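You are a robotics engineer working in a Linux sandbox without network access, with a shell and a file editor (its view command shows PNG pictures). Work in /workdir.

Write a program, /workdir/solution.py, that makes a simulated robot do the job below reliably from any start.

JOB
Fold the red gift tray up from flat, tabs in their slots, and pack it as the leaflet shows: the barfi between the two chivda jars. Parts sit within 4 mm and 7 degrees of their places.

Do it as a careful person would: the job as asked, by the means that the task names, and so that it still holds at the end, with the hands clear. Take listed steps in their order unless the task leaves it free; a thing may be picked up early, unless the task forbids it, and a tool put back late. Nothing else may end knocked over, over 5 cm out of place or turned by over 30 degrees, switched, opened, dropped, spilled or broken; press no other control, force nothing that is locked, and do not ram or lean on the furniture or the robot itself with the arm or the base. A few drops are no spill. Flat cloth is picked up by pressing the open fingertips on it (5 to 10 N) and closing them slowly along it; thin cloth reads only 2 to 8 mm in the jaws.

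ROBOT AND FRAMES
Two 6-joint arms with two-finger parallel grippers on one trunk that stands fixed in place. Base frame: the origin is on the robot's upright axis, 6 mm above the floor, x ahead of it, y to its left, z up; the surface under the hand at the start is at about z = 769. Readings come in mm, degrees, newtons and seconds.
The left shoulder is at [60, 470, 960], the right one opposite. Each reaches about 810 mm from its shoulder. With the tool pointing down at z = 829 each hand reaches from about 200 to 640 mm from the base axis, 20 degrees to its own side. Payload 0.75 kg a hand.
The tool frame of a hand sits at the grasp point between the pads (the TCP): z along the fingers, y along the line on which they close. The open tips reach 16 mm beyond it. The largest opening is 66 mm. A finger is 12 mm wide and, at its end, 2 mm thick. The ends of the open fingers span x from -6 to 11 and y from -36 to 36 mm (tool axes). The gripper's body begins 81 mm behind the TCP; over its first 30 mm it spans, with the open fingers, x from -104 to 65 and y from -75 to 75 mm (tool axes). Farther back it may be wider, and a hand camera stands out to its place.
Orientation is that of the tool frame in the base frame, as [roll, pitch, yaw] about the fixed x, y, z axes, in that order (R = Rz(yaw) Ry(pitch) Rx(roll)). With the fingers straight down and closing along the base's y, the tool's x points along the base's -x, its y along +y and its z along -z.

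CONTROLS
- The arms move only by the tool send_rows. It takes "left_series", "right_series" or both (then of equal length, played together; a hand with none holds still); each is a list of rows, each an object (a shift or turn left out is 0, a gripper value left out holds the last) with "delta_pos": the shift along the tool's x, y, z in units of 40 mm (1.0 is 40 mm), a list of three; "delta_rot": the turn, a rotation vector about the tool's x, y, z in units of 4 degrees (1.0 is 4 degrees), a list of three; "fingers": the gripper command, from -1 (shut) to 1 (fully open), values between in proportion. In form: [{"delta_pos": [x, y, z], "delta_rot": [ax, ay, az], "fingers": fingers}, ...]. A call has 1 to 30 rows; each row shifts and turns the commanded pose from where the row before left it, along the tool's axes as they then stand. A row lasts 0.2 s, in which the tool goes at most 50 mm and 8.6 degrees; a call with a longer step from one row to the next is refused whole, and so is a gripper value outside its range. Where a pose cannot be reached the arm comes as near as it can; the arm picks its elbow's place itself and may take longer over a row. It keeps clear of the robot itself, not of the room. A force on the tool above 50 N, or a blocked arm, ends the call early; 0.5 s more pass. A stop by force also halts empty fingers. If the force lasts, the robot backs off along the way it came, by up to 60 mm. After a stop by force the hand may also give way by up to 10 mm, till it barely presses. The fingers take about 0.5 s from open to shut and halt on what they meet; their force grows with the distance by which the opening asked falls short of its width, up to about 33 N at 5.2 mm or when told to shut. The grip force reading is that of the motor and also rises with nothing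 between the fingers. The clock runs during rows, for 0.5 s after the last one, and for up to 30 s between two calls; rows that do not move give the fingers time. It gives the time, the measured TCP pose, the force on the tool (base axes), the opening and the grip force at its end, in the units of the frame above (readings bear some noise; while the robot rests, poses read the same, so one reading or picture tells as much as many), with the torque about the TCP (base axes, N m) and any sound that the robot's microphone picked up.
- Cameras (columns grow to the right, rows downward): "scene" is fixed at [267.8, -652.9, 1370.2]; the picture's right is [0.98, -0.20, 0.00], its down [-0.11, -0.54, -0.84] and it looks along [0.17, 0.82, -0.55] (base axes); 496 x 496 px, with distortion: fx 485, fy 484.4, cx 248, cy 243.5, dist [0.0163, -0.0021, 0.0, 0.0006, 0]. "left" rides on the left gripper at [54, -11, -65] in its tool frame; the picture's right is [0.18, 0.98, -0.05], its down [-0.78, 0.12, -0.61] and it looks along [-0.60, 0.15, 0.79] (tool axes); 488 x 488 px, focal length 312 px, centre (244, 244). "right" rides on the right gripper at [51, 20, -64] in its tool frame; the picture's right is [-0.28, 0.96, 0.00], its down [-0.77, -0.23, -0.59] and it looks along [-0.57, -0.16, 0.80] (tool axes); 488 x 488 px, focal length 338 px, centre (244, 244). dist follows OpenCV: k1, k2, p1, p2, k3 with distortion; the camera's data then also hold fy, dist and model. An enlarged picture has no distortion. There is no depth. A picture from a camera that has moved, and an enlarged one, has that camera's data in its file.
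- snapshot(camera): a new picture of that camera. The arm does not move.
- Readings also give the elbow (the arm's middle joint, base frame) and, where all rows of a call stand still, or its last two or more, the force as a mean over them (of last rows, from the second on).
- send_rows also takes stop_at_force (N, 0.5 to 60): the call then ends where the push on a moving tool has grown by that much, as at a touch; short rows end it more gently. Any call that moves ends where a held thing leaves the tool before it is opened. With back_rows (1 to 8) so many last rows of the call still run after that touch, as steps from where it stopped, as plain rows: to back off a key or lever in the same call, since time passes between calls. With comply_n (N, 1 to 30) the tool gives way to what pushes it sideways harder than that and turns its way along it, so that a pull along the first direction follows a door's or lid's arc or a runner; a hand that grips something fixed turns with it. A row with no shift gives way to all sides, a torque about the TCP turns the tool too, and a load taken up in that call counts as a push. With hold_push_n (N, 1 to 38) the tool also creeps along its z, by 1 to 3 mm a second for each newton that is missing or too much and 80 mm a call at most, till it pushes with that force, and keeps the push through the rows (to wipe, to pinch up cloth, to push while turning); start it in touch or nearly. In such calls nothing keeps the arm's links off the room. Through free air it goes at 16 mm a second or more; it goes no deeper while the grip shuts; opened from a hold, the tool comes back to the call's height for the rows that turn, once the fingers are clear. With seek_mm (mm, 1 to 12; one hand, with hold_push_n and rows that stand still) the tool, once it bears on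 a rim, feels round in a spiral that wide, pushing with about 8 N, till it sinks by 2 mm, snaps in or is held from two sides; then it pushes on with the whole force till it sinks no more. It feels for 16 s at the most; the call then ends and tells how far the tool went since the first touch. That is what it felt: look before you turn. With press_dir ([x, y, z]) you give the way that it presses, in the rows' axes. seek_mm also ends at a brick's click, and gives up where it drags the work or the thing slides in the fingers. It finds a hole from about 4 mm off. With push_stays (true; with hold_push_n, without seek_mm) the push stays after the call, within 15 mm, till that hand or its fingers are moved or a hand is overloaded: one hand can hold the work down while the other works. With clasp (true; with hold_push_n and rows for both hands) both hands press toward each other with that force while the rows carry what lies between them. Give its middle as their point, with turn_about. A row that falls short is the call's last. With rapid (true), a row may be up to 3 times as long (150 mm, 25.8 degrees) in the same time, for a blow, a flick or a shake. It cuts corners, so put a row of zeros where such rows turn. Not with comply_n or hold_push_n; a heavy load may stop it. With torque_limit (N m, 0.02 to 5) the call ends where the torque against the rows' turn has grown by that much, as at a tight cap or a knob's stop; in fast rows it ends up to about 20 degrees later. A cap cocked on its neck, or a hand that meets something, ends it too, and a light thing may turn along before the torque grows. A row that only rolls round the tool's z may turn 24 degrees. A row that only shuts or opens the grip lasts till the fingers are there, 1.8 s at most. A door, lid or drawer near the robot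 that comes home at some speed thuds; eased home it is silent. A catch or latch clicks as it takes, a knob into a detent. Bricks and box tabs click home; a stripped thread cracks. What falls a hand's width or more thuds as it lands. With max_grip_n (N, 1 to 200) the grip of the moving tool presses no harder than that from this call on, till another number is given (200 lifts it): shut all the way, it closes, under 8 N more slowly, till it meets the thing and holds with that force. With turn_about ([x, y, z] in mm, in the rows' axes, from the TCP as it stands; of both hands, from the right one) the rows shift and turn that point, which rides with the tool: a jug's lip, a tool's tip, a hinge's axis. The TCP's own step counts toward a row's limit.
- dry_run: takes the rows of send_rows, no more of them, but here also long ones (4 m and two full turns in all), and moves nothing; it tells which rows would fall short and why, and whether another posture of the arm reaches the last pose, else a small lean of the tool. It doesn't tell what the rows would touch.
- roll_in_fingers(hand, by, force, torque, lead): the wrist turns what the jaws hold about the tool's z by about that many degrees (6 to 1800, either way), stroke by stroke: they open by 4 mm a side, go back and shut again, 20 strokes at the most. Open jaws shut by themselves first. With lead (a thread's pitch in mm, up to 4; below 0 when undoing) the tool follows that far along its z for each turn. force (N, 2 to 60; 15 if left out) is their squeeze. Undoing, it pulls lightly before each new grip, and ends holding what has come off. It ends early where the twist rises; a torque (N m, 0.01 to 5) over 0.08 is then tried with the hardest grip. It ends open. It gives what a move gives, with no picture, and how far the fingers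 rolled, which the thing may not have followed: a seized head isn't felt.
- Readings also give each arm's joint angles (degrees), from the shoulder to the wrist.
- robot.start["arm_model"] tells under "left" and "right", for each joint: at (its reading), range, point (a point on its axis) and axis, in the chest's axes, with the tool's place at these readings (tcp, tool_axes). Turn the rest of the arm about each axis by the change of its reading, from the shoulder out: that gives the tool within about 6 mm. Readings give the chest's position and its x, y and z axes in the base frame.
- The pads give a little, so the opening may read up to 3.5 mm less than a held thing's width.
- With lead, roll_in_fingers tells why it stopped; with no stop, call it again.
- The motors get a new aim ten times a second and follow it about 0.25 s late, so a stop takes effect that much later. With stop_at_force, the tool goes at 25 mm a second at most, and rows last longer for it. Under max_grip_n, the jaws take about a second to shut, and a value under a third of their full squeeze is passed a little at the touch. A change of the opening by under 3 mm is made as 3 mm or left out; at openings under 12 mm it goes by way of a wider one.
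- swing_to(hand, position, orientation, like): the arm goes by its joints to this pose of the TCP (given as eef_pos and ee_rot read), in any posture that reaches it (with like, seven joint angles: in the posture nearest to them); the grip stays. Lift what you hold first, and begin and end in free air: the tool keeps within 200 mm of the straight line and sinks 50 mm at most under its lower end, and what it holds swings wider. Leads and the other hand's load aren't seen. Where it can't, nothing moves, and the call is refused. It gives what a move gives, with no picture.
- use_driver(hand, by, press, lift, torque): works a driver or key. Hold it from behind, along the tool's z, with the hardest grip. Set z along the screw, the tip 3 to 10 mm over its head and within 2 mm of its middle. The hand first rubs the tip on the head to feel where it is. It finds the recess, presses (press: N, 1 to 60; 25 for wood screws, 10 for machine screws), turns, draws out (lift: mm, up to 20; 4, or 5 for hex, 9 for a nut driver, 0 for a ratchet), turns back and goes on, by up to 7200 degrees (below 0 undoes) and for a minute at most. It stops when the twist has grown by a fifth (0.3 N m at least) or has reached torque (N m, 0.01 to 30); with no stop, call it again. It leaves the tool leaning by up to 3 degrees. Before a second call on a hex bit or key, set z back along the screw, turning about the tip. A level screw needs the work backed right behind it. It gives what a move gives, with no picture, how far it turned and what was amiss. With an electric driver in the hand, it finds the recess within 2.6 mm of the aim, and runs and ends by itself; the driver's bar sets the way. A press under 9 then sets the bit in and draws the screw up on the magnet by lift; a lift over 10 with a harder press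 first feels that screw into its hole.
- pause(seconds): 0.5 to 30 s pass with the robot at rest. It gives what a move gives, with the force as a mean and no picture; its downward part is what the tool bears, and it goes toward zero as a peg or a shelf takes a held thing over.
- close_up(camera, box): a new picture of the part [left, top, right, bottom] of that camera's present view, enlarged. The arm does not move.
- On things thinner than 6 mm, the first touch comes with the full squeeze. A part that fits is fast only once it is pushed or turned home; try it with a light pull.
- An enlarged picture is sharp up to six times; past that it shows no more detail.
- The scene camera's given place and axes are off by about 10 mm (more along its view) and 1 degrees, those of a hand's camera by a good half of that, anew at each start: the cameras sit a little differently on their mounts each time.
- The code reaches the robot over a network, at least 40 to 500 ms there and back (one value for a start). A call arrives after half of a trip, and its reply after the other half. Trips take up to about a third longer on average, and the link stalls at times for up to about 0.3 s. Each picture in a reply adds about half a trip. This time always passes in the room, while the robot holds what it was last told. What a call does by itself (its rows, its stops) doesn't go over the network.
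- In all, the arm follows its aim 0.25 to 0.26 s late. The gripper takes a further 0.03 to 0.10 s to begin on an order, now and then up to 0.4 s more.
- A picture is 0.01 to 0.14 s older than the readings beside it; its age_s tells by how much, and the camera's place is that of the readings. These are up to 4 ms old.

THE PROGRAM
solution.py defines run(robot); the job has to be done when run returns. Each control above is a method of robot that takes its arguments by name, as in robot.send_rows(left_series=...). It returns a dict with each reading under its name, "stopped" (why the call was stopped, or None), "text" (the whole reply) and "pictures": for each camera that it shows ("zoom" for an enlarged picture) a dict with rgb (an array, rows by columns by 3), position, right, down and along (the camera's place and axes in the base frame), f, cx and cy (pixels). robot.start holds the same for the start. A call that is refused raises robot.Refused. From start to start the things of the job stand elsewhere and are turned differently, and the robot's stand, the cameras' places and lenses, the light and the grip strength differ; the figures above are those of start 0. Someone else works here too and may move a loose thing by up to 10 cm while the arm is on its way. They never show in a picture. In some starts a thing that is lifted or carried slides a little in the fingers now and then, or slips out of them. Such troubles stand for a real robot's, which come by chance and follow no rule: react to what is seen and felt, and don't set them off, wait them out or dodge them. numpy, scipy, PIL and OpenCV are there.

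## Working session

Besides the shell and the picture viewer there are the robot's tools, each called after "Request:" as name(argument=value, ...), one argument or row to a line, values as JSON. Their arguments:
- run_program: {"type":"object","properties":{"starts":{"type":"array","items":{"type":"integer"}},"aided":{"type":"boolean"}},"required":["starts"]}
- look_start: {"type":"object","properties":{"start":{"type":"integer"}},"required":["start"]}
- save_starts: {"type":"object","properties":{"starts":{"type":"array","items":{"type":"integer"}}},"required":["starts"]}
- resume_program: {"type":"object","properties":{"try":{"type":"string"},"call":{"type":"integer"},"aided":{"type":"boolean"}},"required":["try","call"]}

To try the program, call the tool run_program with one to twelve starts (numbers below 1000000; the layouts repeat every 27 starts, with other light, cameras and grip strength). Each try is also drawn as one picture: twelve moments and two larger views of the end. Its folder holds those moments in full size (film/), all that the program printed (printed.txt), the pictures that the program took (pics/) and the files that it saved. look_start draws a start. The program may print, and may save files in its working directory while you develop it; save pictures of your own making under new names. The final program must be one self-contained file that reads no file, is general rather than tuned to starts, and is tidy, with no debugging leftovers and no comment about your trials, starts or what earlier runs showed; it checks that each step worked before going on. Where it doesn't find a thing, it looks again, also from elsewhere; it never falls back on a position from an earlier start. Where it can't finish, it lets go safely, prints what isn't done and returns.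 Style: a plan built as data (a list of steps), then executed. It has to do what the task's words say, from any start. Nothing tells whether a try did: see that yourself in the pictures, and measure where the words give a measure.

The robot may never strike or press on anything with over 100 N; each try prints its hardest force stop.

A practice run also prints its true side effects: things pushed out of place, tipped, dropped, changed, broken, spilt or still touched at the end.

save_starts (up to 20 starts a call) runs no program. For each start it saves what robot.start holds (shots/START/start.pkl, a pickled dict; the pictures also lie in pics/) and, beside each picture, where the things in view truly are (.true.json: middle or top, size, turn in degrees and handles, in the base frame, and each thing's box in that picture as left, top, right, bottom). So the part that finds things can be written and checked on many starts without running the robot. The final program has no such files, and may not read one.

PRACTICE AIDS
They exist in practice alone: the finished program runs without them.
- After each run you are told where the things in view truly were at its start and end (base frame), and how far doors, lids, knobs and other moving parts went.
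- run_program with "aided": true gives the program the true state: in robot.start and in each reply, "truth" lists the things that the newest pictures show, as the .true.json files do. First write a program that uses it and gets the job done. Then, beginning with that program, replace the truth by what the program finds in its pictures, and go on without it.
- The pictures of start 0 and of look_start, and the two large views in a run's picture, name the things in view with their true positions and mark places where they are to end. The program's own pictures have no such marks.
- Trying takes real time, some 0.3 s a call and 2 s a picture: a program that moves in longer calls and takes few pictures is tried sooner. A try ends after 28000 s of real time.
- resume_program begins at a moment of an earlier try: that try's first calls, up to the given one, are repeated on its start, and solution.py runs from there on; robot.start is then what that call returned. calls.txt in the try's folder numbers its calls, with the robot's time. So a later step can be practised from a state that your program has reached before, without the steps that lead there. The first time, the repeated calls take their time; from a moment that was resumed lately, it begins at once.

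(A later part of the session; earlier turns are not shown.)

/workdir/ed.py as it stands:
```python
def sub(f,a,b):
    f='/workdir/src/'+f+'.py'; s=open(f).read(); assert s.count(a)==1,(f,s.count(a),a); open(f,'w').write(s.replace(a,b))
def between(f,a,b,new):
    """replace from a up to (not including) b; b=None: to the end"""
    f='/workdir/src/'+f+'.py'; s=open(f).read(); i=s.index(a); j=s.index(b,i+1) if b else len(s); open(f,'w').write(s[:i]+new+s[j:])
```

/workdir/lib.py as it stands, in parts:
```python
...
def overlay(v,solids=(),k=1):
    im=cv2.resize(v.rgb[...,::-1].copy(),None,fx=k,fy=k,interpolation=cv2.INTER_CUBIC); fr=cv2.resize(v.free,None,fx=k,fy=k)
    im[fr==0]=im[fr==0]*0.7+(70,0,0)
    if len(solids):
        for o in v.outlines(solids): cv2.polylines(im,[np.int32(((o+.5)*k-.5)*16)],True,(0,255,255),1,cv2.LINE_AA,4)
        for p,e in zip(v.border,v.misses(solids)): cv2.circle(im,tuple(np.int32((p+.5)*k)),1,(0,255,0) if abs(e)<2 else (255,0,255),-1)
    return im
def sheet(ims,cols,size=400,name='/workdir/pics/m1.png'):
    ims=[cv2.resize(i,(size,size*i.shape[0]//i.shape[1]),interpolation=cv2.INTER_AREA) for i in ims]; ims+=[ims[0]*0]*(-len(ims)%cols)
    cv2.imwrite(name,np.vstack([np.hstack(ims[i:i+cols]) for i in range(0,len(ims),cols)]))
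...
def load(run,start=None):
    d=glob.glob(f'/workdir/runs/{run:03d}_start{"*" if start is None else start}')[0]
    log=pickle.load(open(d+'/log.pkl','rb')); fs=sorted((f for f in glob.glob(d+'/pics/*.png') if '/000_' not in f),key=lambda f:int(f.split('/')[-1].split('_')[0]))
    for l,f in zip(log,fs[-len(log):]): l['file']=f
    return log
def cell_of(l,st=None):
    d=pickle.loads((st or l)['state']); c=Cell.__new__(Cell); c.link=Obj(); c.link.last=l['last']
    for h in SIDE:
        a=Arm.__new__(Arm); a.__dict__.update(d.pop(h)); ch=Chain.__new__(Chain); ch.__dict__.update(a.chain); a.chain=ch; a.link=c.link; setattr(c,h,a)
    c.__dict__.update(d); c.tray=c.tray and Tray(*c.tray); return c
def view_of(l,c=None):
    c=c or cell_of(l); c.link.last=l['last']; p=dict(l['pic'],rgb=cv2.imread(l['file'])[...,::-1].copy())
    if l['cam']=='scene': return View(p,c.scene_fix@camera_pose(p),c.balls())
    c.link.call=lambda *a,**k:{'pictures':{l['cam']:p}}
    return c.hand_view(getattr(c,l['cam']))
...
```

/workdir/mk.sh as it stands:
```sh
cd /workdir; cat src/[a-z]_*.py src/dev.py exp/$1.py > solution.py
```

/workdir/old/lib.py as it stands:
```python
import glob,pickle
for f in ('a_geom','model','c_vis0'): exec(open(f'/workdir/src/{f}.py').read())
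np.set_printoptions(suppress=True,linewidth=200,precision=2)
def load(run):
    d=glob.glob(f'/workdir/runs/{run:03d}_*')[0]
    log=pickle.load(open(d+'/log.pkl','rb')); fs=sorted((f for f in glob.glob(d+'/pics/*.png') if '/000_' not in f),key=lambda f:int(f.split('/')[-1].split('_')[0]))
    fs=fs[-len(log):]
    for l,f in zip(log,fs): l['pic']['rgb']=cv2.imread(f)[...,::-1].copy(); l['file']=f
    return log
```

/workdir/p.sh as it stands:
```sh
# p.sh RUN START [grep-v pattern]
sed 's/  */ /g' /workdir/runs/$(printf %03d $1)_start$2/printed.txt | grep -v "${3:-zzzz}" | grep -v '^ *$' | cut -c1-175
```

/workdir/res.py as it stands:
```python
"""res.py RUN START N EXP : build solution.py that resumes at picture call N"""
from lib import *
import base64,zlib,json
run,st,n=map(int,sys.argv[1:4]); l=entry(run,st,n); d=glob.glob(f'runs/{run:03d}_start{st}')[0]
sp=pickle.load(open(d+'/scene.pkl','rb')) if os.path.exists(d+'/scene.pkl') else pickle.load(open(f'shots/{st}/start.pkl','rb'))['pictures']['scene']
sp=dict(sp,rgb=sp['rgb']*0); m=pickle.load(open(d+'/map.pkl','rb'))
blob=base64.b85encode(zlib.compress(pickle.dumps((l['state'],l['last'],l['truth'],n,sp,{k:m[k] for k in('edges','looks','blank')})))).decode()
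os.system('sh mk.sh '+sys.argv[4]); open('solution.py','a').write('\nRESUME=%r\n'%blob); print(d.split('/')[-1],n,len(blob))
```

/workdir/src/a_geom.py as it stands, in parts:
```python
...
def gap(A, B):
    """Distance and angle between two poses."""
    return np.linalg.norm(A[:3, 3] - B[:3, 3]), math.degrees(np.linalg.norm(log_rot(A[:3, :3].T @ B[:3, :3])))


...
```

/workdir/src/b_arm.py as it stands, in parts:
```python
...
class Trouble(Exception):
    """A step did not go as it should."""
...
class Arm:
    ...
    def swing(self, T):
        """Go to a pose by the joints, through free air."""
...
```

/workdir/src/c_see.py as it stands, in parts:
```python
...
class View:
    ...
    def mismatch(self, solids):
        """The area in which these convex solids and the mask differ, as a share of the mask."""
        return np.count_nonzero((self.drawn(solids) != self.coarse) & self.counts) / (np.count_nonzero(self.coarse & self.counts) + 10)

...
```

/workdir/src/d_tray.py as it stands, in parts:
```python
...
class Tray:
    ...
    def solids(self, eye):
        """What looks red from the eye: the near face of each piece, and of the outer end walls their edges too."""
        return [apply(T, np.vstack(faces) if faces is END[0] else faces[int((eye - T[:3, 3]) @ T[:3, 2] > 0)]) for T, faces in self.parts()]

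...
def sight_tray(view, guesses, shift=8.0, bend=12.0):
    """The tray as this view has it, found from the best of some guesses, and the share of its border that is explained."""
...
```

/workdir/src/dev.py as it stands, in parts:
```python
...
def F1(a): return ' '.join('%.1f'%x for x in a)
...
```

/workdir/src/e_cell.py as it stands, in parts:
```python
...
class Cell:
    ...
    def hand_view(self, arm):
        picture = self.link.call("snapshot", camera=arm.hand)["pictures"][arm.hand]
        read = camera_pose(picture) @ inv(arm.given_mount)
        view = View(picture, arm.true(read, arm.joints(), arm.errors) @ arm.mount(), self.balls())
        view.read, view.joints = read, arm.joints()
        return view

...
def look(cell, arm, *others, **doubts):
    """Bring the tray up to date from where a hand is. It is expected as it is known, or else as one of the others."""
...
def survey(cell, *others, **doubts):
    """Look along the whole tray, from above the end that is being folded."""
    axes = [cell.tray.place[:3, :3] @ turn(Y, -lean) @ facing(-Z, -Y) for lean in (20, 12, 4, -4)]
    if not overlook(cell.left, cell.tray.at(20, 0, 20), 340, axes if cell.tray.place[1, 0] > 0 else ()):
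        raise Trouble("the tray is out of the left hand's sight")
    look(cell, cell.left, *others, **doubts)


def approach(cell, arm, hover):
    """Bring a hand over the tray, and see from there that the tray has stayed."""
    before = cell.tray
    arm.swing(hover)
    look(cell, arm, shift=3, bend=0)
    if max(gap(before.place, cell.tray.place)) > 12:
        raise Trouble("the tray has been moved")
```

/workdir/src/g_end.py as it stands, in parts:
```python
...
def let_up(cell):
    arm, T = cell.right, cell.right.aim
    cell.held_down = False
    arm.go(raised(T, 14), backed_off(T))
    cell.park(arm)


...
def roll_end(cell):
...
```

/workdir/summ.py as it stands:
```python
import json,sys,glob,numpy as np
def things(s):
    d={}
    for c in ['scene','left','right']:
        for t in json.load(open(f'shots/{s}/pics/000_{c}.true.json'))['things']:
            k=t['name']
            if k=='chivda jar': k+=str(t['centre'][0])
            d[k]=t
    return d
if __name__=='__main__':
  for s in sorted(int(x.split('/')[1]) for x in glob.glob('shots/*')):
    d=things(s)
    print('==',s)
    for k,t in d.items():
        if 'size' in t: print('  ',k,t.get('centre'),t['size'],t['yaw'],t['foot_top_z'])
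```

Request:
run_program(
  starts=[0,5,16,9],
  aided=true,
)

```text
start 0: the program ran to its end; ended at 423 s after 227 calls; force stops 0; side effects: none; picture: runs/067_start0/film.png
truly, at the start (base frame, mm): gift tray middle [483.0, 211.0, 771.0], turned -60.0 degrees; barfi pack middle [573.0, -141.0, 796.0], turned 17.0 degrees; chivda jar middle [385.0, -188.0, 805.0], turned 149.0 degrees; chivda jar middle [486.0, -158.0, 805.0], turned -61.0 degrees; gift tray front wall middle [396.0, 161.0, 771.0], turned to 0.0 degrees (shut 90.0, open 0.0); gift tray right front ear middle [465.0, 44.0, 771.0], turned to 0.0 degrees (shut 90.0, open 0.0); gift tray left front ear middle [329.0, 280.0, 771.0], turned to 0.0 degrees (shut 90.0, open 0.0); gift tray right outer wall middle [553.0, 90.0, 771.0], turned to 0.0 degrees (shut 90.0, open 0.0); gift tray left outer wall middle [413.0, 332.0, 771.0], turned to 0.0 degrees (shut 90.0, open 0.0); gift tray right wall top middle [570.0, 59.0, 771.0], turned to 0.0 degrees (shut 90.0, open 0.0); gift tray left wall top middle [396.0, 363.0, 771.0], turned to 0.0 degrees (shut 90.0, open 0.0); gift tray right inner wall middle [587.0, 29.0, 771.0], turned to 0.0 degrees (shut 90.0, open 0.0); gift tray back wall middle [570.0, 261.0, 771.0], turned to 0.0 degrees (shut 90.0, open 0.0); gift tray left inner wall middle [379.0, 392.0, 771.0], turned to 0.0 degrees (shut 90.0, open 0.0); snack board middle [477.0, -167.0, 774.0], turned -65.0 degrees; gift tray right back ear middle [637.0, 142.0, 771.0], turned to 0.0 degrees (shut 90.0, open 0.0)
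truly, at the end (base frame, mm): gift tray middle [440.0, 187.0, 771.0], turned -88.0 degrees; barfi pack middle [573.0, -141.0, 796.0], turned 17.0 degrees; chivda jar middle [385.0, -188.0, 805.0], turned 149.0 degrees; chivda jar middle [486.0, -158.0, 805.0], turned -61.0 degrees; gift tray front wall middle [370.0, 185.0, 802.0], turned to 87.3 degrees (shut 90.0, open 0.0); gift tray right front ear middle [373.0, 49.0, 801.0], turned to -4.5 degrees (shut 90.0, open 0.0); gift tray left wall top middle [436.0, 293.0, 833.0], turned to 93.8 degrees (shut 90.0, open 0.0); gift tray left front ear middle [397.0, 291.0, 802.0], turned to 89.6 degrees (shut 90.0, open 0.0); gift tray left inner wall middle [436.0, 289.0, 802.0], turned to 85.5 degrees (shut 90.0, open 0.0); gift tray back wall middle [510.0, 190.0, 802.0], turned to 87.4 degrees (shut 90.0, open 0.0); gift tray left outer wall middle [436.0, 296.0, 802.0], turned to 89.6 degrees (shut 90.0, open 0.0); gift tray right outer wall middle [446.0, 48.0, 771.0], turned to -0.0 degrees (shut 90.0, open 0.0); gift tray left back ear middle [475.0, 294.0, 802.0], turned to 89.6 degrees (shut 90.0, open 0.0); gift tray right back ear middle [518.0, 55.0, 801.0], turned to -4.7 degrees (shut 90.0, open 0.0); gift tray right wall top middle [447.0, 13.0, 771.0], turned to 0.2 degrees (shut 90.0, open 0.0); gift tray right inner wall middle [449.0, -22.0, 771.0], turned to 0.1 degrees (shut 90.0, open 0.0)
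truly, parts that move: gift tray front wall turns from 90 (shut) to 0 (open) degrees: 0 at the start, 0 to 143.6 on the way, 87.3 at the end; gift tray right front ear turns from 90 (shut) to 0 (open) degrees: 0 at the start, -19 to 0 on the way, -4.5 at the end; gift tray left front ear turns from 90 (shut) to 0 (open) degrees: 0 at the start, -19 to 133.5 on the way, 89.6 at the end; gift tray right outer wall turns from 90 (shut) to 0 (open) degrees: 0 at the start, 0 to 0.8 on the way, -0 at the end; gift tray left outer wall turns from 90 (shut) to 0 (open) degrees: 0 at the start, -0.2 to 94.5 on the way, 89.6 at the end; gift tray right wall top turns from 90 (shut) to 0 (open) degrees: 0 at the start, -0.1 to 0.2 on the way, 0.2 at the end; gift tray left wall top turns from 90 (shut) to 0 (open) degrees: 0 at the start, -2.1 to 95.3 on the way, 93.8 at the end; gift tray right inner wall turns from 90 (shut) to 0 (open) degrees: 0 at the start, -0.1 to 0.1 on the way, 0.1 at the end

start 5: the program ran to its end; ended at 643 s after 290 calls; force stops 0; side effects: none; picture: runs/067_start5/film.png
truly, at the start (base frame, mm): gift tray middle [470.0, 201.0, 740.0], turned -126.0 degrees; barfi pack middle [539.0, -169.0, 765.0], turned -174.0 degrees; chivda jar middle [369.0, -225.0, 775.0], turned -156.0 degrees; chivda jar middle [463.0, -217.0, 775.0], turned -34.0 degrees; gift tray right outer wall middle [388.0, 88.0, 740.0], turned to 0.0 degrees (shut 90.0, open 0.0); gift tray right wall top middle [368.0, 59.0, 740.0], turned to 0.0 degrees (shut 90.0, open 0.0); snack board middle [468.0, -204.0, 744.0], turned -86.0 degrees; gift tray right front ear middle [310.0, 149.0, 740.0], turned to 0.0 degrees (shut 90.0, open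 0.0); gift tray right inner wall middle [348.0, 31.0, 740.0], turned to 0.0 degrees (shut 90.0, open 0.0); gift tray right back ear middle [471.0, 33.0, 740.0], turned to 0.0 degrees (shut 90.0, open 0.0); gift tray front wall middle [388.0, 260.0, 740.0], turned to 0.0 degrees (shut 90.0, open 0.0); gift tray back wall middle [552.0, 143.0, 740.0], turned to 0.0 degrees (shut 90.0, open 0.0); gift tray left outer wall middle [552.0, 315.0, 740.0], turned to 0.0 degrees (shut 90.0, open 0.0); gift tray left front ear middle [469.0, 370.0, 740.0], turned to 0.0 degrees (shut 90.0, open 0.0); gift tray left back ear middle [630.0, 254.0, 740.0], turned to 0.0 degrees (shut 90.0, open 0.0); gift tray left wall top middle [572.0, 343.0, 740.0], turned to 0.0 degrees (shut 90.0, open 0.0)
truly, at the end (base frame, mm): gift tray middle [408.0, 180.0, 740.0], turned 102.0 degrees; barfi pack middle [539.0, -169.0, 765.0], turned -174.0 degrees; chivda jar middle [369.0, -225.0, 775.0], turned -156.0 degrees; chivda jar middle [463.0, -217.0, 775.0], turned -34.0 degrees; gift tray right inner wall middle [384.0, 295.0, 802.0], turned to 78.7 degrees (shut 90.0, open 0.0); gift tray right wall top middle [377.0, 325.0, 793.0], turned to 39.2 degrees (shut 90.0, open 0.0); gift tray right back ear middle [348.0, 276.0, 772.0], turned to 85.7 degrees (shut 90.0, open 0.0); gift tray back wall middle [340.0, 165.0, 772.0], turned to 88.1 degrees (shut 90.0, open 0.0); gift tray right front ear middle [424.0, 293.0, 772.0], turned to 85.6 degrees (shut 90.0, open 0.0); gift tray right outer wall middle [381.0, 305.0, 765.0], turned to 50.5 degrees (shut 90.0, open 0.0); gift tray left wall top middle [430.0, 77.0, 803.0], turned to 93.5 degrees (shut 90.0, open 0.0); gift tray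 front wall middle [477.0, 194.0, 772.0], turned to 88.0 degrees (shut 90.0, open 0.0); gift tray left back ear middle [392.0, 69.0, 772.0], turned to 89.6 degrees (shut 90.0, open 0.0); gift tray left inner wall middle [429.0, 81.0, 772.0], turned to 85.8 degrees (shut 90.0, open 0.0); gift tray left outer wall middle [431.0, 74.0, 772.0], turned to 89.6 degrees (shut 90.0, open 0.0); gift tray left front ear middle [468.0, 85.0, 772.0], turned to 89.6 degrees (shut 90.0, open 0.0)
truly, parts that move: gift tray right outer wall turns from 90 (shut) to 0 (open) degrees: 0 at the start, -0.1 to 90.5 on the way, 50.5 at the end; gift tray right wall top turns from 90 (shut) to 0 (open) degrees: 0 at the start, -0.4 to 70.7 on the way, 39.2 at the end; gift tray right front ear turns from 90 (shut) to 0 (open) degrees: 0 at the start, -7.9 to 126.9 on the way, 85.6 at the end; gift tray right inner wall turns from 90 (shut) to 0 (open) degrees: 0 at the start, -0.1 to 138.4 on the way, 78.7 at the end; gift tray right back ear turns from 90 (shut) to 0 (open) degrees: 0 at the start, -18.9 to 140.7 on the way, 85.7 at the end; gift tray front wall turns from 90 (shut) to 0 (open) degrees: 0 at the start, 0 to 138.9 on the way, 88 at the end; gift tray back wall turns from 90 (shut) to 0 (open) degrees: 0 at the start, 0 to 144.9 on the way, 88.1 at the end; gift tray left outer wall turns from 90 (shut) to 0 (open) degrees: 0 at the start, -0.1 to 91 on the way, 89.6 at the end

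start 16: the program ran to its end; ended at 442 s after 241 calls; force stops 0; side effects: none; picture: runs/067_start16/film.png
truly, at the start (base frame, mm): gift tray middle [325.0, 264.0, 731.0], turned -87.0 degrees; barfi pack middle [534.0, -114.0, 755.0], turned -124.0 degrees; chivda jar middle [362.0, -111.0, 765.0], turned 133.0 degrees; chivda jar middle [442.0, -100.0, 765.0], turned 131.0 degrees; gift tray right outer wall middle [333.0, 125.0, 731.0], turned to 0.0 degrees (shut 90.0, open 0.0); gift tray right wall top middle [335.0, 90.0, 731.0], turned to 0.0 degrees (shut 90.0, open 0.0); snack board middle [443.0, -111.0, 735.0], turned -85.0 degrees; gift tray right front ear middle [234.0, 123.0, 731.0], turned to 0.0 degrees (shut 90.0, open 0.0); gift tray right inner wall middle [337.0, 55.0, 731.0], turned to 0.0 degrees (shut 90.0, open 0.0); gift tray right back ear middle [432.0, 134.0, 731.0], turned to 0.0 degrees (shut 90.0, open 0.0); gift tray front wall middle [224.0, 258.0, 731.0], turned to 0.0 degrees (shut 90.0, open 0.0); gift tray back wall middle [425.0, 270.0, 731.0], turned to 0.0 degrees (shut 90.0, open 0.0); gift tray left outer wall middle [317.0, 404.0, 731.0], turned to 0.0 degrees (shut 90.0, open 0.0); gift tray left front ear middle [218.0, 394.0, 731.0], turned to 0.0 degrees (shut 90.0, open 0.0); gift tray left back ear middle [416.0, 406.0, 731.0], turned to 0.0 degrees (shut 90.0, open 0.0); gift tray left wall top middle [315.0, 439.0, 731.0], turned to 0.0 degrees (shut 90.0, open 0.0)
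truly, at the end (base frame, mm): gift tray middle [375.0, 253.0, 731.0], turned -98.0 degrees; barfi pack middle [534.0, -114.0, 755.0], turned -124.0 degrees; chivda jar middle [362.0, -111.0, 765.0], turned 133.0 degrees; chivda jar middle [442.0, -100.0, 765.0], turned 131.0 degrees; gift tray front wall middle [305.0, 263.0, 763.0], turned to 87.1 degrees (shut 90.0, open 0.0); gift tray right front ear middle [286.0, 128.0, 761.0], turned to -2.2 degrees (shut 90.0, open 0.0); gift tray left wall top middle [389.0, 358.0, 794.0], turned to 93.7 degrees (shut 90.0, open 0.0); gift tray left front ear middle [350.0, 363.0, 763.0], turned to 89.6 degrees (shut 90.0, open 0.0); gift tray left inner wall middle [388.0, 354.0, 763.0], turned to 85.6 degrees (shut 90.0, open 0.0); gift tray back wall middle [445.0, 244.0, 763.0], turned to 87.3 degrees (shut 90.0, open 0.0); gift tray left outer wall middle [389.0, 361.0, 763.0], turned to 89.6 degrees (shut 90.0, open 0.0); gift tray right outer wall middle [356.0, 115.0, 731.0], turned to 0.0 degrees (shut 90.0, open 0.0); gift tray left back ear middle [428.0, 352.0, 763.0], turned to 89.6 degrees (shut 90.0, open 0.0); gift tray right back ear middle [428.0, 109.0, 761.0], turned to -3.0 degrees (shut 90.0, open 0.0); gift tray right wall top middle [351.0, 80.0, 731.0], turned to 0.5 degrees (shut 90.0, open 0.0); gift tray right inner wall middle [347.0, 46.0, 732.0], turned to 0.0 degrees (shut 90.0, open 0.0)
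truly, parts that move: gift tray right outer wall turns from 90 (shut) to 0 (open) degrees: 0 at the start, 0 to 2.1 on the way, 0 at the end; gift tray right wall top turns from 90 (shut) to 0 (open) degrees: 0 at the start, 0 to 0.5 on the way, 0.5 at the end; gift tray right front ear turns from 90 (shut) to 0 (open) degrees: 0 at the start, -16.5 to 4 on the way, -2.2 at the end; gift tray right inner wall turns from 90 (shut) to 0 (open) degrees: 0 at the start, 0 to 0.1 on the way, 0 at the end; gift tray right back ear turns from 90 (shut) to 0 (open) degrees: 0 at the start, -15.6 to 9.8 on the way, -3 at the end; gift tray front wall turns from 90 (shut) to 0 (open) degrees: 0 at the start, 0 to 142.6 on the way, 87.1 at the end; gift tray back wall turns from 90 (shut) to 0 (open) degrees: 0 at the start, 0 to 144 on the way, 87.3 at the end; gift tray left outer wall turns from 90 (shut) to 0 (open) degrees: 0 at the start, -0.1 to 91.2 on the way, 89.6 at the end

start 9: the program ran to its end; ended at 430 s after 232 calls; force stops 0; side effects: none; picture: runs/067_start9/film.png
truly, at the start (base frame, mm): gift tray middle [536.0, 257.0, 791.0], turned -90.0 degrees; barfi pack middle [571.0, -112.0, 816.0], turned 95.0 degrees; chivda jar middle [398.0, -152.0, 826.0], turned 54.0 degrees; chivda jar middle [492.0, -140.0, 826.0], turned -45.0 degrees; gift tray right front ear middle [436.0, 122.0, 791.0], turned to 0.0 degrees (shut 90.0, open 0.0); snack board middle [476.0, -141.0, 795.0], turned -74.0 degrees; gift tray front wall middle [435.0, 258.0, 791.0], turned to 0.0 degrees (shut 90.0, open 0.0); gift tray right outer wall middle [535.0, 117.0, 791.0], turned to 0.0 degrees (shut 90.0, open 0.0); gift tray right wall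 top middle [535.0, 83.0, 791.0], turned to 0.0 degrees (shut 90.0, open 0.0); gift tray right inner wall middle [535.0, 48.0, 791.0], turned to 0.0 degrees (shut 90.0, open 0.0); gift tray left front ear middle [437.0, 394.0, 791.0], turned to 0.0 degrees (shut 90.0, open 0.0); gift tray right back ear middle [635.0, 121.0, 791.0], turned to 0.0 degrees (shut 90.0, open 0.0); gift tray back wall middle [636.0, 257.0, 791.0], turned to 0.0 degrees (shut 90.0, open 0.0); gift tray left outer wall middle [536.0, 397.0, 791.0], turned to 0.0 degrees (shut 90.0, open 0.0); gift tray left wall top middle [536.0, 432.0, 791.0], turned to 0.0 degrees (shut 90.0, open 0.0); kitchen roll middle [710.0, -314.0, 905.0], turned -81.0 degrees
truly, at the end (base frame, mm): gift tray middle [455.0, 219.0, 791.0], turned -97.0 degrees; barfi pack middle [571.0, -112.0, 816.0], turned 95.0 degrees; chivda jar middle [398.0, -152.0, 826.0], turned 54.0 degrees; chivda jar middle [492.0, -140.0, 826.0], turned -45.0 degrees; gift tray front wall middle [386.0, 227.0, 823.0], turned to 88.6 degrees (shut 90.0, open 0.0); gift tray right front ear middle [367.0, 92.0, 821.0], turned to -4.6 degrees (shut 90.0, open 0.0); gift tray left wall top middle [467.0, 323.0, 854.0], turned to 92.5 degrees (shut 90.0, open 0.0); gift tray left front ear middle [429.0, 328.0, 822.0], turned to 89.6 degrees (shut 90.0, open 0.0); gift tray left inner wall middle [467.0, 319.0, 823.0], turned to 86.9 degrees (shut 90.0, open 0.0); gift tray back wall middle [525.0, 210.0, 823.0], turned to 87.6 degrees (shut 90.0, open 0.0); gift tray left outer wall middle [467.0, 326.0, 823.0], turned to 89.6 degrees (shut 90.0, open 0.0); gift tray right outer wall middle [439.0, 80.0, 791.0], turned to -0.0 degrees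 (shut 90.0, open 0.0); gift tray left back ear middle [506.0, 318.0, 823.0], turned to 89.6 degrees (shut 90.0, open 0.0); gift tray right back ear middle [510.0, 75.0, 821.0], turned to -1.6 degrees (shut 90.0, open 0.0); gift tray right wall top middle [434.0, 45.0, 791.0], turned to 0.4 degrees (shut 90.0, open 0.0); gift tray right inner wall middle [430.0, 11.0, 792.0], turned to 0.0 degrees (shut 90.0, open 0.0)
truly, parts that move: gift tray right front ear turns from 90 (shut) to 0 (open) degrees: 0 at the start, -12.1 to 0.1 on the way, -4.6 at the end; gift tray front wall turns from 90 (shut) to 0 (open) degrees: 0 at the start, 0 to 139.8 on the way, 88.6 at the end; gift tray right outer wall turns from 90 (shut) to 0 (open) degrees: 0 at the start, -0.1 to 0.5 on the way, -0 at the end; gift tray right wall top turns from 90 (shut) to 0 (open) degrees: 0 at the start, 0 to 0.4 on the way, 0.4 at the end; gift tray right inner wall turns from 90 (shut) to 0 (open) degrees: 0 at the start, 0 to 0 on the way, 0 at the end; gift tray left front ear turns from 90 (shut) to 0 (open) degrees: 0 at the start, -12.1 to 132.9 on the way, 89.6 at the end; gift tray right back ear turns from 90 (shut) to 0 (open) degrees: 0 at the start, -12.6 to 0 on the way, -1.6 at the end; gift tray back wall turns from 90 (shut) to 0 (open) degrees: 0 at the start, 0 to 143 on the way, 87.6 at the end
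```

```bash
cd /workdir && for s in 0 5 16 9; do echo == $s; sh p.sh 67 $s 'glance' | cut -c1-150 | tail -22; done
```

```text
== 0
left 0.0 0.1 -0.2 0.9 1.9 -1.3 -2.2 -6.1 -6.1 0.2 -0.4 -0.2 0.0 0.0 -0.0 (np.float64(15.899343342341234), 8)
right 0.6 -0.0 -0.0 -1.7 -0.2 -0.1 -2.8 -4.3 -1.5 -0.1 0.3 0.2 -7.0 -0.6 -0.4 (np.float64(2.382215302901648), 4)
#38 t53 cal at 477 208 120 | 0 0 0 0 0 0 0 0 0 0 0 0 | ex 0.00 || err 0.0 0.0 0.0 0.0 | 0 0 0 0 0 0 0 0 0 0 0 0
#49 t71 look l at 479 209 121 | 0 2 0 1 0 0 0 0 0 -1 0 1 | ex 0.99 || err 0.6 0.3 0.0 0.1 | 0 1 0 0 0 0 0 0 0 0 0 0
#60 t90 look l at 480 208 122 | -1 21 2 2 0 -1 -1 0 0 -1 0 2 | ex 0.99 || err -0.2 0.6 0.0 0.3 | 0 21 1 1 0 0 0 0 0 0 0 0
#71 t110 look l at 480 207 122 | -1 37 2 1 0 0 -1 0 0 -1 0 3 | ex 0.99 || err 0.2 0.0 0.0 0.4 | 0 38 1 1 0 0 0 0 0 0 0 0
#82 t131 look l at 479 207 122 | 0 60 1 0 0 0 0 0 1 -2 0 3 | ex 0.99 || err 0.6 0.8 0.0 0.4 | 0 60 1 1 0 0 0 0 0 0 0 0
#93 t151 look l at 480 207 122 | 19 59 1 0 0 0 -1 0 1 -1 0 3 | ex 0.99 || err 0.8 0.5 0.0 -0.1 | 19 60 1 1 0 0 0 0 0 0 0 0
#104 t171 look l at 480 207 122 | 38 59 1 0 0 0 0 0 1 -1 0 3 | ex 0.99 || err 0.1 0.3 0.0 -0.2 | 38 60 1 1 0 0 0 0 0 0 0 0
#115 t192 look l at 481 208 122 | 59 59 1 0 -1 0 0 0 1 -1 0 2 | ex 0.99 || err -0.1 0.0 0.0 -0.2 | 60 60 1 1 0 0 0 0 0 0 0 0
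#127 t217 look l at 482 211 121 | 77 59 -3 0 -5 0 0 0 1 -1 0 3 | ex 0.99 || err 0.5 -0.1 0.0 0.6 | 77 60 -3 1 -3 0 0 0 0 0 0 0
#139 t242 look l at 479 209 121 | 73 76 -3 -3 -4 -3 0 0 1 -1 0 2 | ex 0.99 || err -0.1 0.7 0.0 -0.3 | 73 76 -3 -3 -3 -3 0 0 0 0 0 0
#151 t265 look l at 472 206 122 | 73 80 -3 -5 -4 -5 0 0 1 -1 0 2 | ex 0.99 || err 0.2 0.4 0.0 0.0 | 73 80 -4 -5 -4 -5 0 0 0 0 0 0
SLIDE
#172 t305 look l at 438 189 92 | 77 80 -4 -5 -5 -5 -1 0 18 -1 0 2 | ex 0.99 || err -0.2 -0.2 0.0 0.4 | 77 80 -4 -5 -4 -5 0 0 13 0 0 0
#186 t334 look l at 436 189 92 | 75 80 76 -5 -4 -5 -1 0 17 0 0 2 | ex 0.98 || err 0.7 0.3 0.0 -0.3 | 75 80 74 -5 -4 -5 0 0 13 0 0 0
#196 t355 look l at 436 189 93 | 75 78 77 76 -5 -4 -1 0 16 0 0 2 | ex 0.98 || err 0.7 -0.7 0.0 -0.1 | 75 78 74 74 -4 -5 0 0 13 0 0 0
 HEARD click, click
#221 t413 look l at 437 187 93 | 87 88 90 90 -5 -3 90 90 90 0 0 2 | ex 0.98 || err -0.2 -1.3 0.0 -0.1 | 87 87 90 90 -4 -5 90 94 86 0 0 0
#225 t420 look l at 434 185 92 | 88 88 90 90 -5 -5 91 90 90 -1 0 3 | ex 0.99 || err 0.9 -0.1 0.0 0.5 | 87 87 90 90 -4 -5 90 94 86 0 0 0
SLIDE
FAIL Trouble('the tray is not as expected') [('trial', 1317), ('end', 1307), ('slide', 1207), ('approach', 825), ('look', 1261), ('look', 809)]
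== 5
#63 t112 look l at 415 279 49 | -1 23 2 2 6 -2 -1 0 1 1 0 -2 | ex 0.91 || err 0.1 -0.8 0.0 -0.3 | 0 22 1 1 0 0 0 0 0 0 0 0
#74 t138 look l at 412 282 48 | 0 31 3 1 6 -2 -1 0 0 1 0 -3 | ex 0.94 || err 0.7 -0.3 0.0 -0.9 | 0 30 1 1 0 0 0 0 0 0 0 0
#85 t166 look l at 411 282 48 | -2 48 3 1 7 -1 -1 0 1 1 0 -3 | ex 0.96 || err 0.9 -0.1 0.0 -0.6 | 0 50 1 1 0 0 0 0 0 0 0 0
#97 t196 look l at 408 282 49 | -3 74 2 -1 7 -2 0 0 1 3 0 -5 | ex 0.97 || err -0.4 0.4 0.0 -1.0 | 0 75 1 -1 0 -1 0 0 0 0 0 0
#108 t220 look l at 411 283 50 | 24 73 0 -1 6 -3 2 0 0 4 0 -9 | ex 0.98 || err 0.3 2.0 0.0 -1.0 | 20 75 1 -1 0 -1 0 0 0 0 0 0
#119 t246 look l at 413 279 50 | 44 72 0 -1 5 -3 3 0 0 6 -1 -11 | ex 0.99 || err -0.7 1.6 0.0 -1.0 | 42 75 1 -1 0 -1 0 0 0 0 0 0
 STOPPED stopped in row 6 (left hand): the held thing left the tool; the commanded pose is now the measured one
#130 t276 look l at 419 274 50 | 79 57 0 -2 2 -2 2 0 0 4 0 -8 | ex 0.99 || err 0.2 1.3 0.0 0.1 | 77 60 0 -1 0 -1 0 0 0 0 0 0
#142 t306 look l at 414 276 50 | 68 80 0 -8 3 -10 3 0 -1 5 -1 -11 | ex 0.97 || err -1.0 2.1 0.0 -0.8 | 65 82 0 -8 0 -8 0 0 0 0 0 0
SLIDE
#163 t349 look l at 417 262 71 | 77 82 0 -8 1 -8 -1 0 18 0 0 0 | ex 0.98 || err -0.9 -0.9 0.0 -0.7 | 77 81 0 -8 0 -8 0 0 17 0 0 0
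#177 t381 look l at 417 262 71 | 77 82 76 -8 2 -7 -1 0 18 0 0 0 | ex 0.96 || err -0.3 -0.7 0.0 -0.7 | 77 81 74 -8 0 -8 0 0 17 0 0 0
#187 t404 look l at 416 262 71 | 77 81 76 76 1 -7 -1 0 18 0 0 0 | ex 0.96 || err -0.4 -0.5 0.0 -0.8 | 77 81 74 74 0 -8 0 0 17 0 0 0
 HEARD click, click
#212 t467 look l at 413 263 72 | 92 88 90 90 1 -7 91 90 90 -1 0 0 | ex 0.95 || err -0.3 0.1 0.0 -0.6 | 89 88 90 90 0 -7 90 94 86 0 1 0
#216 t474 look l at 411 258 72 | 92 89 90 90 1 -8 91 90 90 -1 0 3 | ex 0.98 || err -0.5 -1.3 0.0 -0.8 | 89 88 90 90 0 -7 90 94 86 0 1 0
SLIDE
#238 t523 look l at 413 176 102 | 88 90 -12 0 88 90 -2 0 19 92 90 90 | ex 0.98 || err -1.5 0.0 0.0 -0.6 | 88 89 -7 0 90 90 0 0 12 90 94 86
#252 t556 look l at 414 177 102 | 92 91 80 0 88 90 -3 0 19 92 90 90 | ex 0.96 || err -0.9 -1.4 0.0 -0.4 | 90 89 76 0 90 90 0 0 12 90 94 86
#262 t579 look l at 414 177 102 | 93 92 80 76 88 90 -3 0 19 92 90 90 | ex 0.94 || err -1.1 -1.2 0.0 -0.5 | 90 89 76 74 90 90 0 0 12 90 94 86
#286 t635 look l at 409 194 102 | 88 90 90 89 87 90 66 90 90 79 90 90 | ex 0.90 || err 11.9 -1.1 -1.0 -0.7 | 88 88 86 86 90 90 51 39 79 90 94 86
#290 t642 look l at 409 191 102 | 88 90 89 89 86 90 65 90 90 79 90 90 | ex 0.91 || err 11.7 -1.2 0.0 -0.1 | 88 88 86 86 90 90 50 39 79 90 94 86
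== 16
#38 t56 cal at 327 261 93 | 0 0 0 0 0 0 0 0 0 0 0 0 | ex 0.00 || err 0.0 0.0 -0.0 -0.0 | 0 0 0 0 0 0 0 0 0 0 0 0
DRAG
#62 t94 look l at 391 275 94 | 0 21 0 1 1 1 -1 0 0 -1 0 1 | ex 0.99 || err -1.3 0.4 -0.0 -0.4 | 0 21 0 0 1 1 0 0 0 0 0 0
#73 t114 look l at 386 275 94 | 1 31 0 2 1 1 -1 0 1 -1 0 2 | ex 0.99 || err -1.1 -0.1 -0.0 -0.5 | 0 31 0 0 1 1 0 0 0 0 0 0
DRAG
 STOPPED stopped in row 23 (left hand): the held thing left the tool; the commanded pose is now the measured one
#92 t147 look l at 395 283 94 | -1 52 0 0 1 2 0 0 1 -1 0 2 | ex 0.99 || err -0.5 0.1 -0.0 -0.3 | 0 53 0 0 1 1 0 0 0 0 0 0
#103 t166 look l at 397 281 93 | 21 52 1 0 0 1 0 0 1 -1 0 2 | ex 0.99 || err -0.9 0.5 -0.0 0.0 | 20 53 0 0 1 1 0 0 0 0 0 0
#114 t186 look l at 396 282 93 | 31 51 1 0 0 1 0 0 2 -1 0 2 | ex 0.99 || err -0.7 -0.1 -0.0 0.0 | 30 53 0 0 1 1 0 0 0 0 0 0
#125 t208 look l at 405 281 92 | 50 51 1 0 -1 1 0 0 2 -1 0 2 | ex 0.99 || err -1.0 -0.0 -0.0 0.2 | 49 53 0 0 1 1 0 0 0 0 0 0
#137 t233 look l at 406 282 92 | 77 51 -2 -1 -3 2 1 0 2 -1 0 2 | ex 0.99 || err -0.6 -0.2 -0.0 0.1 | 76 53 -2 0 -2 1 0 0 0 0 0 0
#149 t258 look l at 401 282 92 | 65 75 -1 -2 -4 -2 0 0 2 -1 0 2 | ex 0.99 || err -1.4 0.2 -0.0 -0.7 | 64 76 -2 -2 -2 -2 0 0 0 0 0 0
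#161 t282 look l at 396 283 92 | 65 80 -1 -3 -4 -3 1 0 2 -1 0 2 | ex 0.99 || err -0.9 0.0 -0.0 -0.3 | 64 81 -2 -3 -2 -3 0 0 0 0 0 0
SLIDE
#182 t320 look l at 381 256 82 | 77 80 -1 -3 -3 -3 0 0 18 0 0 2 | ex 0.99 || err -1.3 0.2 -0.0 0.0 | 75 80 -2 -3 -2 -3 0 0 13 0 0 0
#196 t349 look l at 381 255 82 | 75 80 75 -3 -2 -2 -1 0 17 0 0 2 | ex 0.96 || err -1.2 0.1 -0.0 0.1 | 75 80 74 -3 -2 -3 0 0 13 0 0 0
#206 t370 look l at 381 255 82 | 75 80 74 76 -2 -2 -1 0 17 0 0 2 | ex 0.95 || err -0.9 -0.9 -0.0 -0.7 | 75 79 74 73 -2 -3 0 0 13 0 0 0
 HEARD click, click
#235 t433 look l at 382 253 82 | 87 89 90 90 -2 -2 89 90 90 0 0 2 | ex 0.97 || err -1.8 -2.0 -0.0 0.2 | 87 87 90 90 -2 -3 90 94 86 0 0 0
#239 t439 look l at 377 250 82 | 88 87 90 90 -2 -3 90 90 90 -1 0 2 | ex 0.98 || err -0.4 0.6 -0.0 0.0 | 87 87 90 90 -2 -3 90 94 86 0 0 0
SLIDE
FAIL Trouble('the tray is not as expected') [('trial', 1317), ('end', 1307), ('slide', 1207), ('approach', 825), ('look', 1261), ('look', 809)]
== 9
right -1.3 -0.2 -0.1 2.9 0.8 0.1 0.2 -2.9 -6.3 -0.2 0.2 0.1 4.6 -6.2 0.3 (np.float64(12.65502981775735), 5)
#40 t53 cal at 544 248 89 | 0 0 0 0 0 0 0 0 0 0 0 0 | ex 0.00 || err 0.0 0.0 0.0 -0.0 | 0 0 0 0 0 0 0 0 0 0 0 0
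DRAG
#64 t92 look l at 464 224 91 | 0 19 0 4 -1 0 -1 0 0 -2 0 3 | ex 0.99 || err -0.7 -1.3 0.0 -0.1 | 0 20 1 1 0 0 0 0 0 0 0 0
#75 t112 look l at 462 225 91 | 1 40 1 2 0 0 -3 0 0 -1 0 2 | ex 0.99 || err -0.6 -1.0 0.0 0.3 | 0 40 1 1 0 0 0 0 0 0 0 0
#86 t134 look l at 459 226 91 | 0 62 0 1 0 0 -1 0 1 -1 0 2 | ex 0.99 || err 0.2 -0.9 0.0 0.2 | 0 62 1 1 0 0 0 0 0 0 0 0
#97 t155 look l at 462 225 91 | 20 62 1 1 0 0 -1 0 1 -1 0 2 | ex 0.99 || err 0.1 -1.2 0.0 0.0 | 20 62 1 1 0 0 0 0 0 0 0 0
#108 t176 look l at 465 224 91 | 37 61 1 0 0 0 0 0 1 -1 0 2 | ex 0.99 || err -0.2 -1.0 0.0 -0.3 | 37 62 1 1 0 0 0 0 0 0 0 0
#119 t198 look l at 465 225 91 | 57 61 1 1 -1 0 0 0 1 -1 0 2 | ex 0.99 || err -0.5 -0.8 0.0 -0.3 | 57 62 1 1 0 0 0 0 0 0 0 0
 STOPPED stopped in row 16 (left hand): the held thing left the tool; the commanded pose is now the measured one
#130 t222 look l at 476 228 90 | 77 61 -4 0 -5 0 1 0 2 -1 0 2 | ex 0.99 || err -0.2 -0.5 0.0 0.2 | 76 62 -5 1 -5 0 0 0 0 0 0 0
#142 t246 look l at 472 227 90 | 73 74 -4 0 -6 0 1 0 1 -1 0 2 | ex 0.99 || err -0.3 -0.5 0.0 0.2 | 72 74 -5 0 -5 0 0 0 0 0 0 0
#154 t270 look l at 464 227 91 | 73 80 -4 -2 -6 -2 0 0 2 -1 0 2 | ex 0.99 || err -0.2 -0.6 0.0 0.4 | 72 80 -5 -2 -5 -2 0 0 0 0 0 0
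SLIDE
#175 t309 look l at 469 214 82 | 76 79 -4 -2 -5 -2 -1 0 18 -1 0 2 | ex 0.99 || err 0.1 -0.7 0.0 -0.0 | 76 79 -5 -2 -5 -2 0 0 12 0 0 0
#189 t338 look l at 470 213 82 | 75 79 75 -2 -6 -2 -1 0 18 0 0 2 | ex 0.98 || err 0.0 -1.3 0.0 -0.1 | 75 79 74 -2 -5 -2 0 0 12 0 0 0
#199 t359 look l at 471 213 81 | 75 78 75 76 -6 -2 -1 0 18 1 0 2 | ex 0.97 || err 0.4 -1.7 0.0 0.2 | 75 78 74 74 -5 -2 0 0 12 0 0 0
 HEARD click, click
#226 t419 look l at 469 214 82 | 89 89 90 90 -4 -1 91 90 90 1 0 2 | ex 0.97 || err 1.1 -2.2 0.0 0.3 | 89 88 90 90 -5 -2 90 92 87 0 0 0
#230 t426 look l at 463 212 83 | 90 88 90 90 -5 -2 91 90 90 -1 0 3 | ex 0.99 || err 0.4 -0.5 0.0 0.5 | 89 88 90 90 -5 -2 90 92 87 0 0 0
SLIDE
FAIL Trouble('the tray is not as expected') [('trial', 1317), ('end', 1307), ('slide', 1207), ('approach', 825), ('look', 1261), ('look', 809)]
```

```bash
cd /workdir && cat v3.py && cat > t11.py <<'E'
from lib import *
ims=[]
for s in (0,16,9):
    log=load(67,s); l=log[-1]; c=cell_of(l); v=view_of(l,c)
    t,ex=sight_tray(v,(c.tray,),shift=3,bend=0); print(s,ex,gap(t.place,c.tray.place),len(v.border))
    ims.append(overlay(v,t.solids(v.camera[:3,3])))
sheet(ims,3,480)
E
python3 t11.py
```

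```text
"""v3.py run start n n ... : raw pictures (fK = film frame K)"""
from lib import *
r,s=map(int,sys.argv[1:3]); L={l['n']:l for l in load(r,s)}; F=sorted(glob.glob(f'runs/{r:03d}_start{s}/film/*'))
ns=sys.argv[3:] or [str(n) for n in L]
ims=[cv2.resize(cv2.imread(F[int(n[1:])] if n[0]=='f' else L[int(n)]['file']),(488,488)) for n in ns]
sheet(ims,min(len(ims),3 if len(ims)<7 else 4 if len(ims)<13 else 5),400 if len(ims)<7 else 320 if len(ims)<13 else 270); print(ns)
for n in ns:
    if n[0]!='f' and 'gift tray' in L[int(n)]['truth']: l=L[int(n)]; t=true_tray(l['truth'],cell_of(l).tray); print(n,I(t.angles),t.place[:3,3])
0 0.5625 (np.float64(3.5448447329586816), 0.8526073510242576) 301
16 0.48788927335640137 (np.float64(3.9484948405218168), 1.2490212978765753) 286
9 0.5387205387205387 (np.float64(2.6898474973836013), 0.755897329171253) 294
```

View /workdir/pics/m1.png

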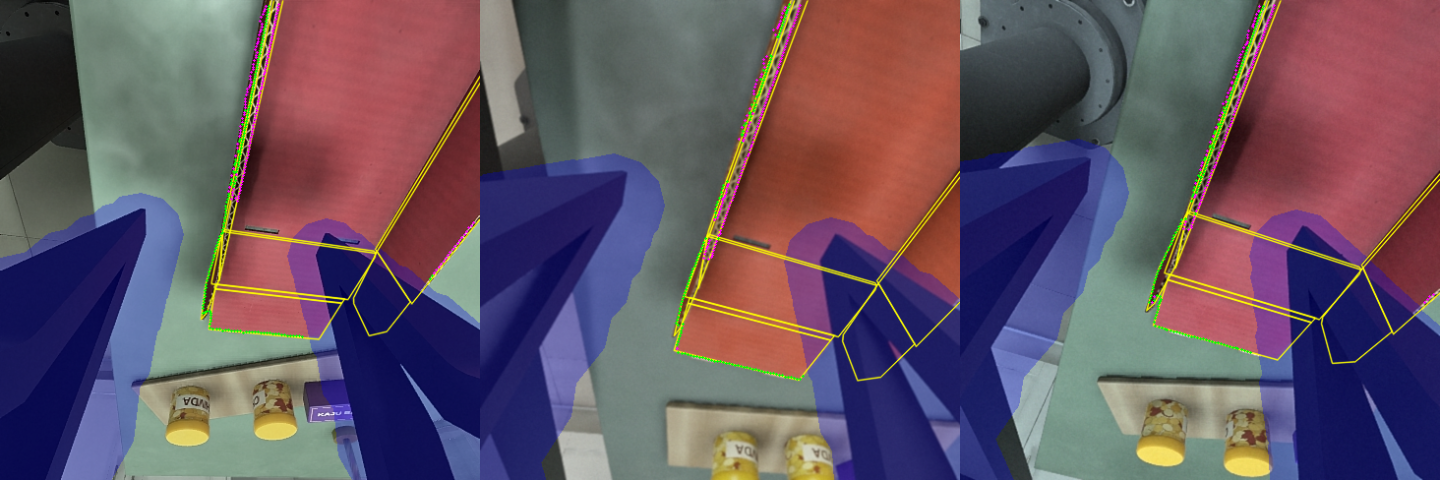

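```bash
cd /workdir && python3 - <<'E'
from ed import *
sub('src/e_cell.py','''    before = cell.tray
    arm.swing(hover)
    look(cell, arm, shift=3, bend=0)
    if max(gap(before.place, cell.tray.place)) > 12:
        raise Trouble("the tray has been moved")
''','''    arm.swing(hover)
    view = cell.hand_view(arm)
    tray, explained = sight_tray(view, [cell.tray], shift=3, bend=0)
    print('   glance %.2f %.2f' % (explained, view.mismatch(tray.solids(view.camera[:3, 3]))), F1(gap(cell.tray.place, tray.place)))  # DEV
    if max(gap(cell.tray.place, tray.place)) > 12 or view.mismatch(tray.solids(view.camera[:3, 3])) > 0.15:
        raise Trouble("the tray has been moved")
    if explained > 0.7:
        cell.tray = tray
''')
E
cat > exp/e7.py <<'E'
def trial(c):
    VERB[0]=1
    roll_end(c); let_up(c); survey(c)
E
python3 res.py 67 5 262 e7
```

```text
067_start5 262 58777Traceback (most recent call last):
  File "<stdin>", line 2, in <module>
  File "/workdir/ed.py", line 2, in sub
    f='/workdir/src/'+f+'.py'; s=open(f).read(); assert s.count(a)==1,(f,s.count(a),a); open(f,'w').write(s.replace(a,b))
                                 ~~~~^^^
FileNotFoundError: [Errno 2] No such file or directory: '/workdir/src/src/e_cell.py.py'
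```

Request:
resume_program(
  try="067_start5",
  call=262,
  aided=true,
)

```text
start 5: the program ran to its end; ended at 651 s after 42 calls; force stops 0; side effects: none; picture: runs/068_start5/film.png
truly, at the start (base frame, mm): gift tray middle [470.0, 201.0, 740.0], turned -126.0 degrees; barfi pack middle [539.0, -169.0, 765.0], turned -174.0 degrees; chivda jar middle [369.0, -225.0, 775.0], turned -156.0 degrees; chivda jar middle [463.0, -217.0, 775.0], turned -34.0 degrees; gift tray right outer wall middle [388.0, 88.0, 740.0], turned to 0.0 degrees (shut 90.0, open 0.0); gift tray right wall top middle [368.0, 59.0, 740.0], turned to 0.0 degrees (shut 90.0, open 0.0); snack board middle [468.0, -204.0, 744.0], turned -86.0 degrees; gift tray right front ear middle [310.0, 149.0, 740.0], turned to 0.0 degrees (shut 90.0, open 0.0); gift tray right inner wall middle [348.0, 31.0, 740.0], turned to 0.0 degrees (shut 90.0, open 0.0); gift tray right back ear middle [471.0, 33.0, 740.0], turned to 0.0 degrees (shut 90.0, open 0.0); gift tray front wall middle [388.0, 260.0, 740.0], turned to 0.0 degrees (shut 90.0, open 0.0); gift tray back wall middle [552.0, 143.0, 740.0], turned to 0.0 degrees (shut 90.0, open 0.0); gift tray left outer wall middle [552.0, 315.0, 740.0], turned to 0.0 degrees (shut 90.0, open 0.0); gift tray left front ear middle [469.0, 370.0, 740.0], turned to 0.0 degrees (shut 90.0, open 0.0); gift tray left back ear middle [630.0, 254.0, 740.0], turned to 0.0 degrees (shut 90.0, open 0.0); gift tray left wall top middle [572.0, 343.0, 740.0], turned to 0.0 degrees (shut 90.0, open 0.0)
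truly, at the end (base frame, mm): gift tray middle [408.0, 182.0, 740.0], turned 102.0 degrees; barfi pack middle [539.0, -169.0, 765.0], turned -174.0 degrees; chivda jar middle [369.0, -225.0, 775.0], turned -156.0 degrees; chivda jar middle [463.0, -217.0, 775.0], turned -34.0 degrees; gift tray right inner wall middle [384.0, 297.0, 803.0], turned to 76.9 degrees (shut 90.0, open 0.0); gift tray right wall top middle [377.0, 327.0, 793.0], turned to 39.8 degrees (shut 90.0, open 0.0); gift tray right back ear middle [348.0, 279.0, 772.0], turned to 85.8 degrees (shut 90.0, open 0.0); gift tray back wall middle [340.0, 167.0, 772.0], turned to 88.1 degrees (shut 90.0, open 0.0); gift tray right front ear middle [424.0, 295.0, 772.0], turned to 85.7 degrees (shut 90.0, open 0.0); gift tray right outer wall middle [382.0, 308.0, 765.0], turned to 50.5 degrees (shut 90.0, open 0.0); gift tray left wall top middle [431.0, 79.0, 803.0], turned to 93.6 degrees (shut 90.0, open 0.0); gift tray front wall middle [477.0, 197.0, 772.0], turned to 88.0 degrees (shut 90.0, open 0.0); gift tray left back ear middle [392.0, 71.0, 772.0], turned to 89.6 degrees (shut 90.0, open 0.0); gift tray left inner wall middle [430.0, 83.0, 772.0], turned to 85.7 degrees (shut 90.0, open 0.0); gift tray left outer wall middle [431.0, 76.0, 772.0], turned to 89.6 degrees (shut 90.0, open 0.0); gift tray left front ear middle [469.0, 87.0, 772.0], turned to 89.6 degrees (shut 90.0, open 0.0)
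truly, parts that move: gift tray right outer wall turns from 90 (shut) to 0 (open) degrees: 0 at the start, -0.1 to 90.5 on the way, 50.5 at the end; gift tray right wall top turns from 90 (shut) to 0 (open) degrees: 0 at the start, -0.4 to 70.9 on the way, 39.8 at the end; gift tray right front ear turns from 90 (shut) to 0 (open) degrees: 0 at the start, -7.9 to 126.9 on the way, 85.7 at the end; gift tray right inner wall turns from 90 (shut) to 0 (open) degrees: 0 at the start, -0.1 to 132.4 on the way, 76.9 at the end; gift tray right back ear turns from 90 (shut) to 0 (open) degrees: 0 at the start, -18.9 to 140.7 on the way, 85.8 at the end; gift tray front wall turns from 90 (shut) to 0 (open) degrees: 0 at the start, 0 to 138.9 on the way, 88 at the end; gift tray back wall turns from 90 (shut) to 0 (open) degrees: 0 at the start, 0 to 144.9 on the way, 88.1 at the end; gift tray left outer wall turns from 90 (shut) to 0 (open) degrees: 0 at the start, -0.1 to 91 on the way, 89.6 at the end
```

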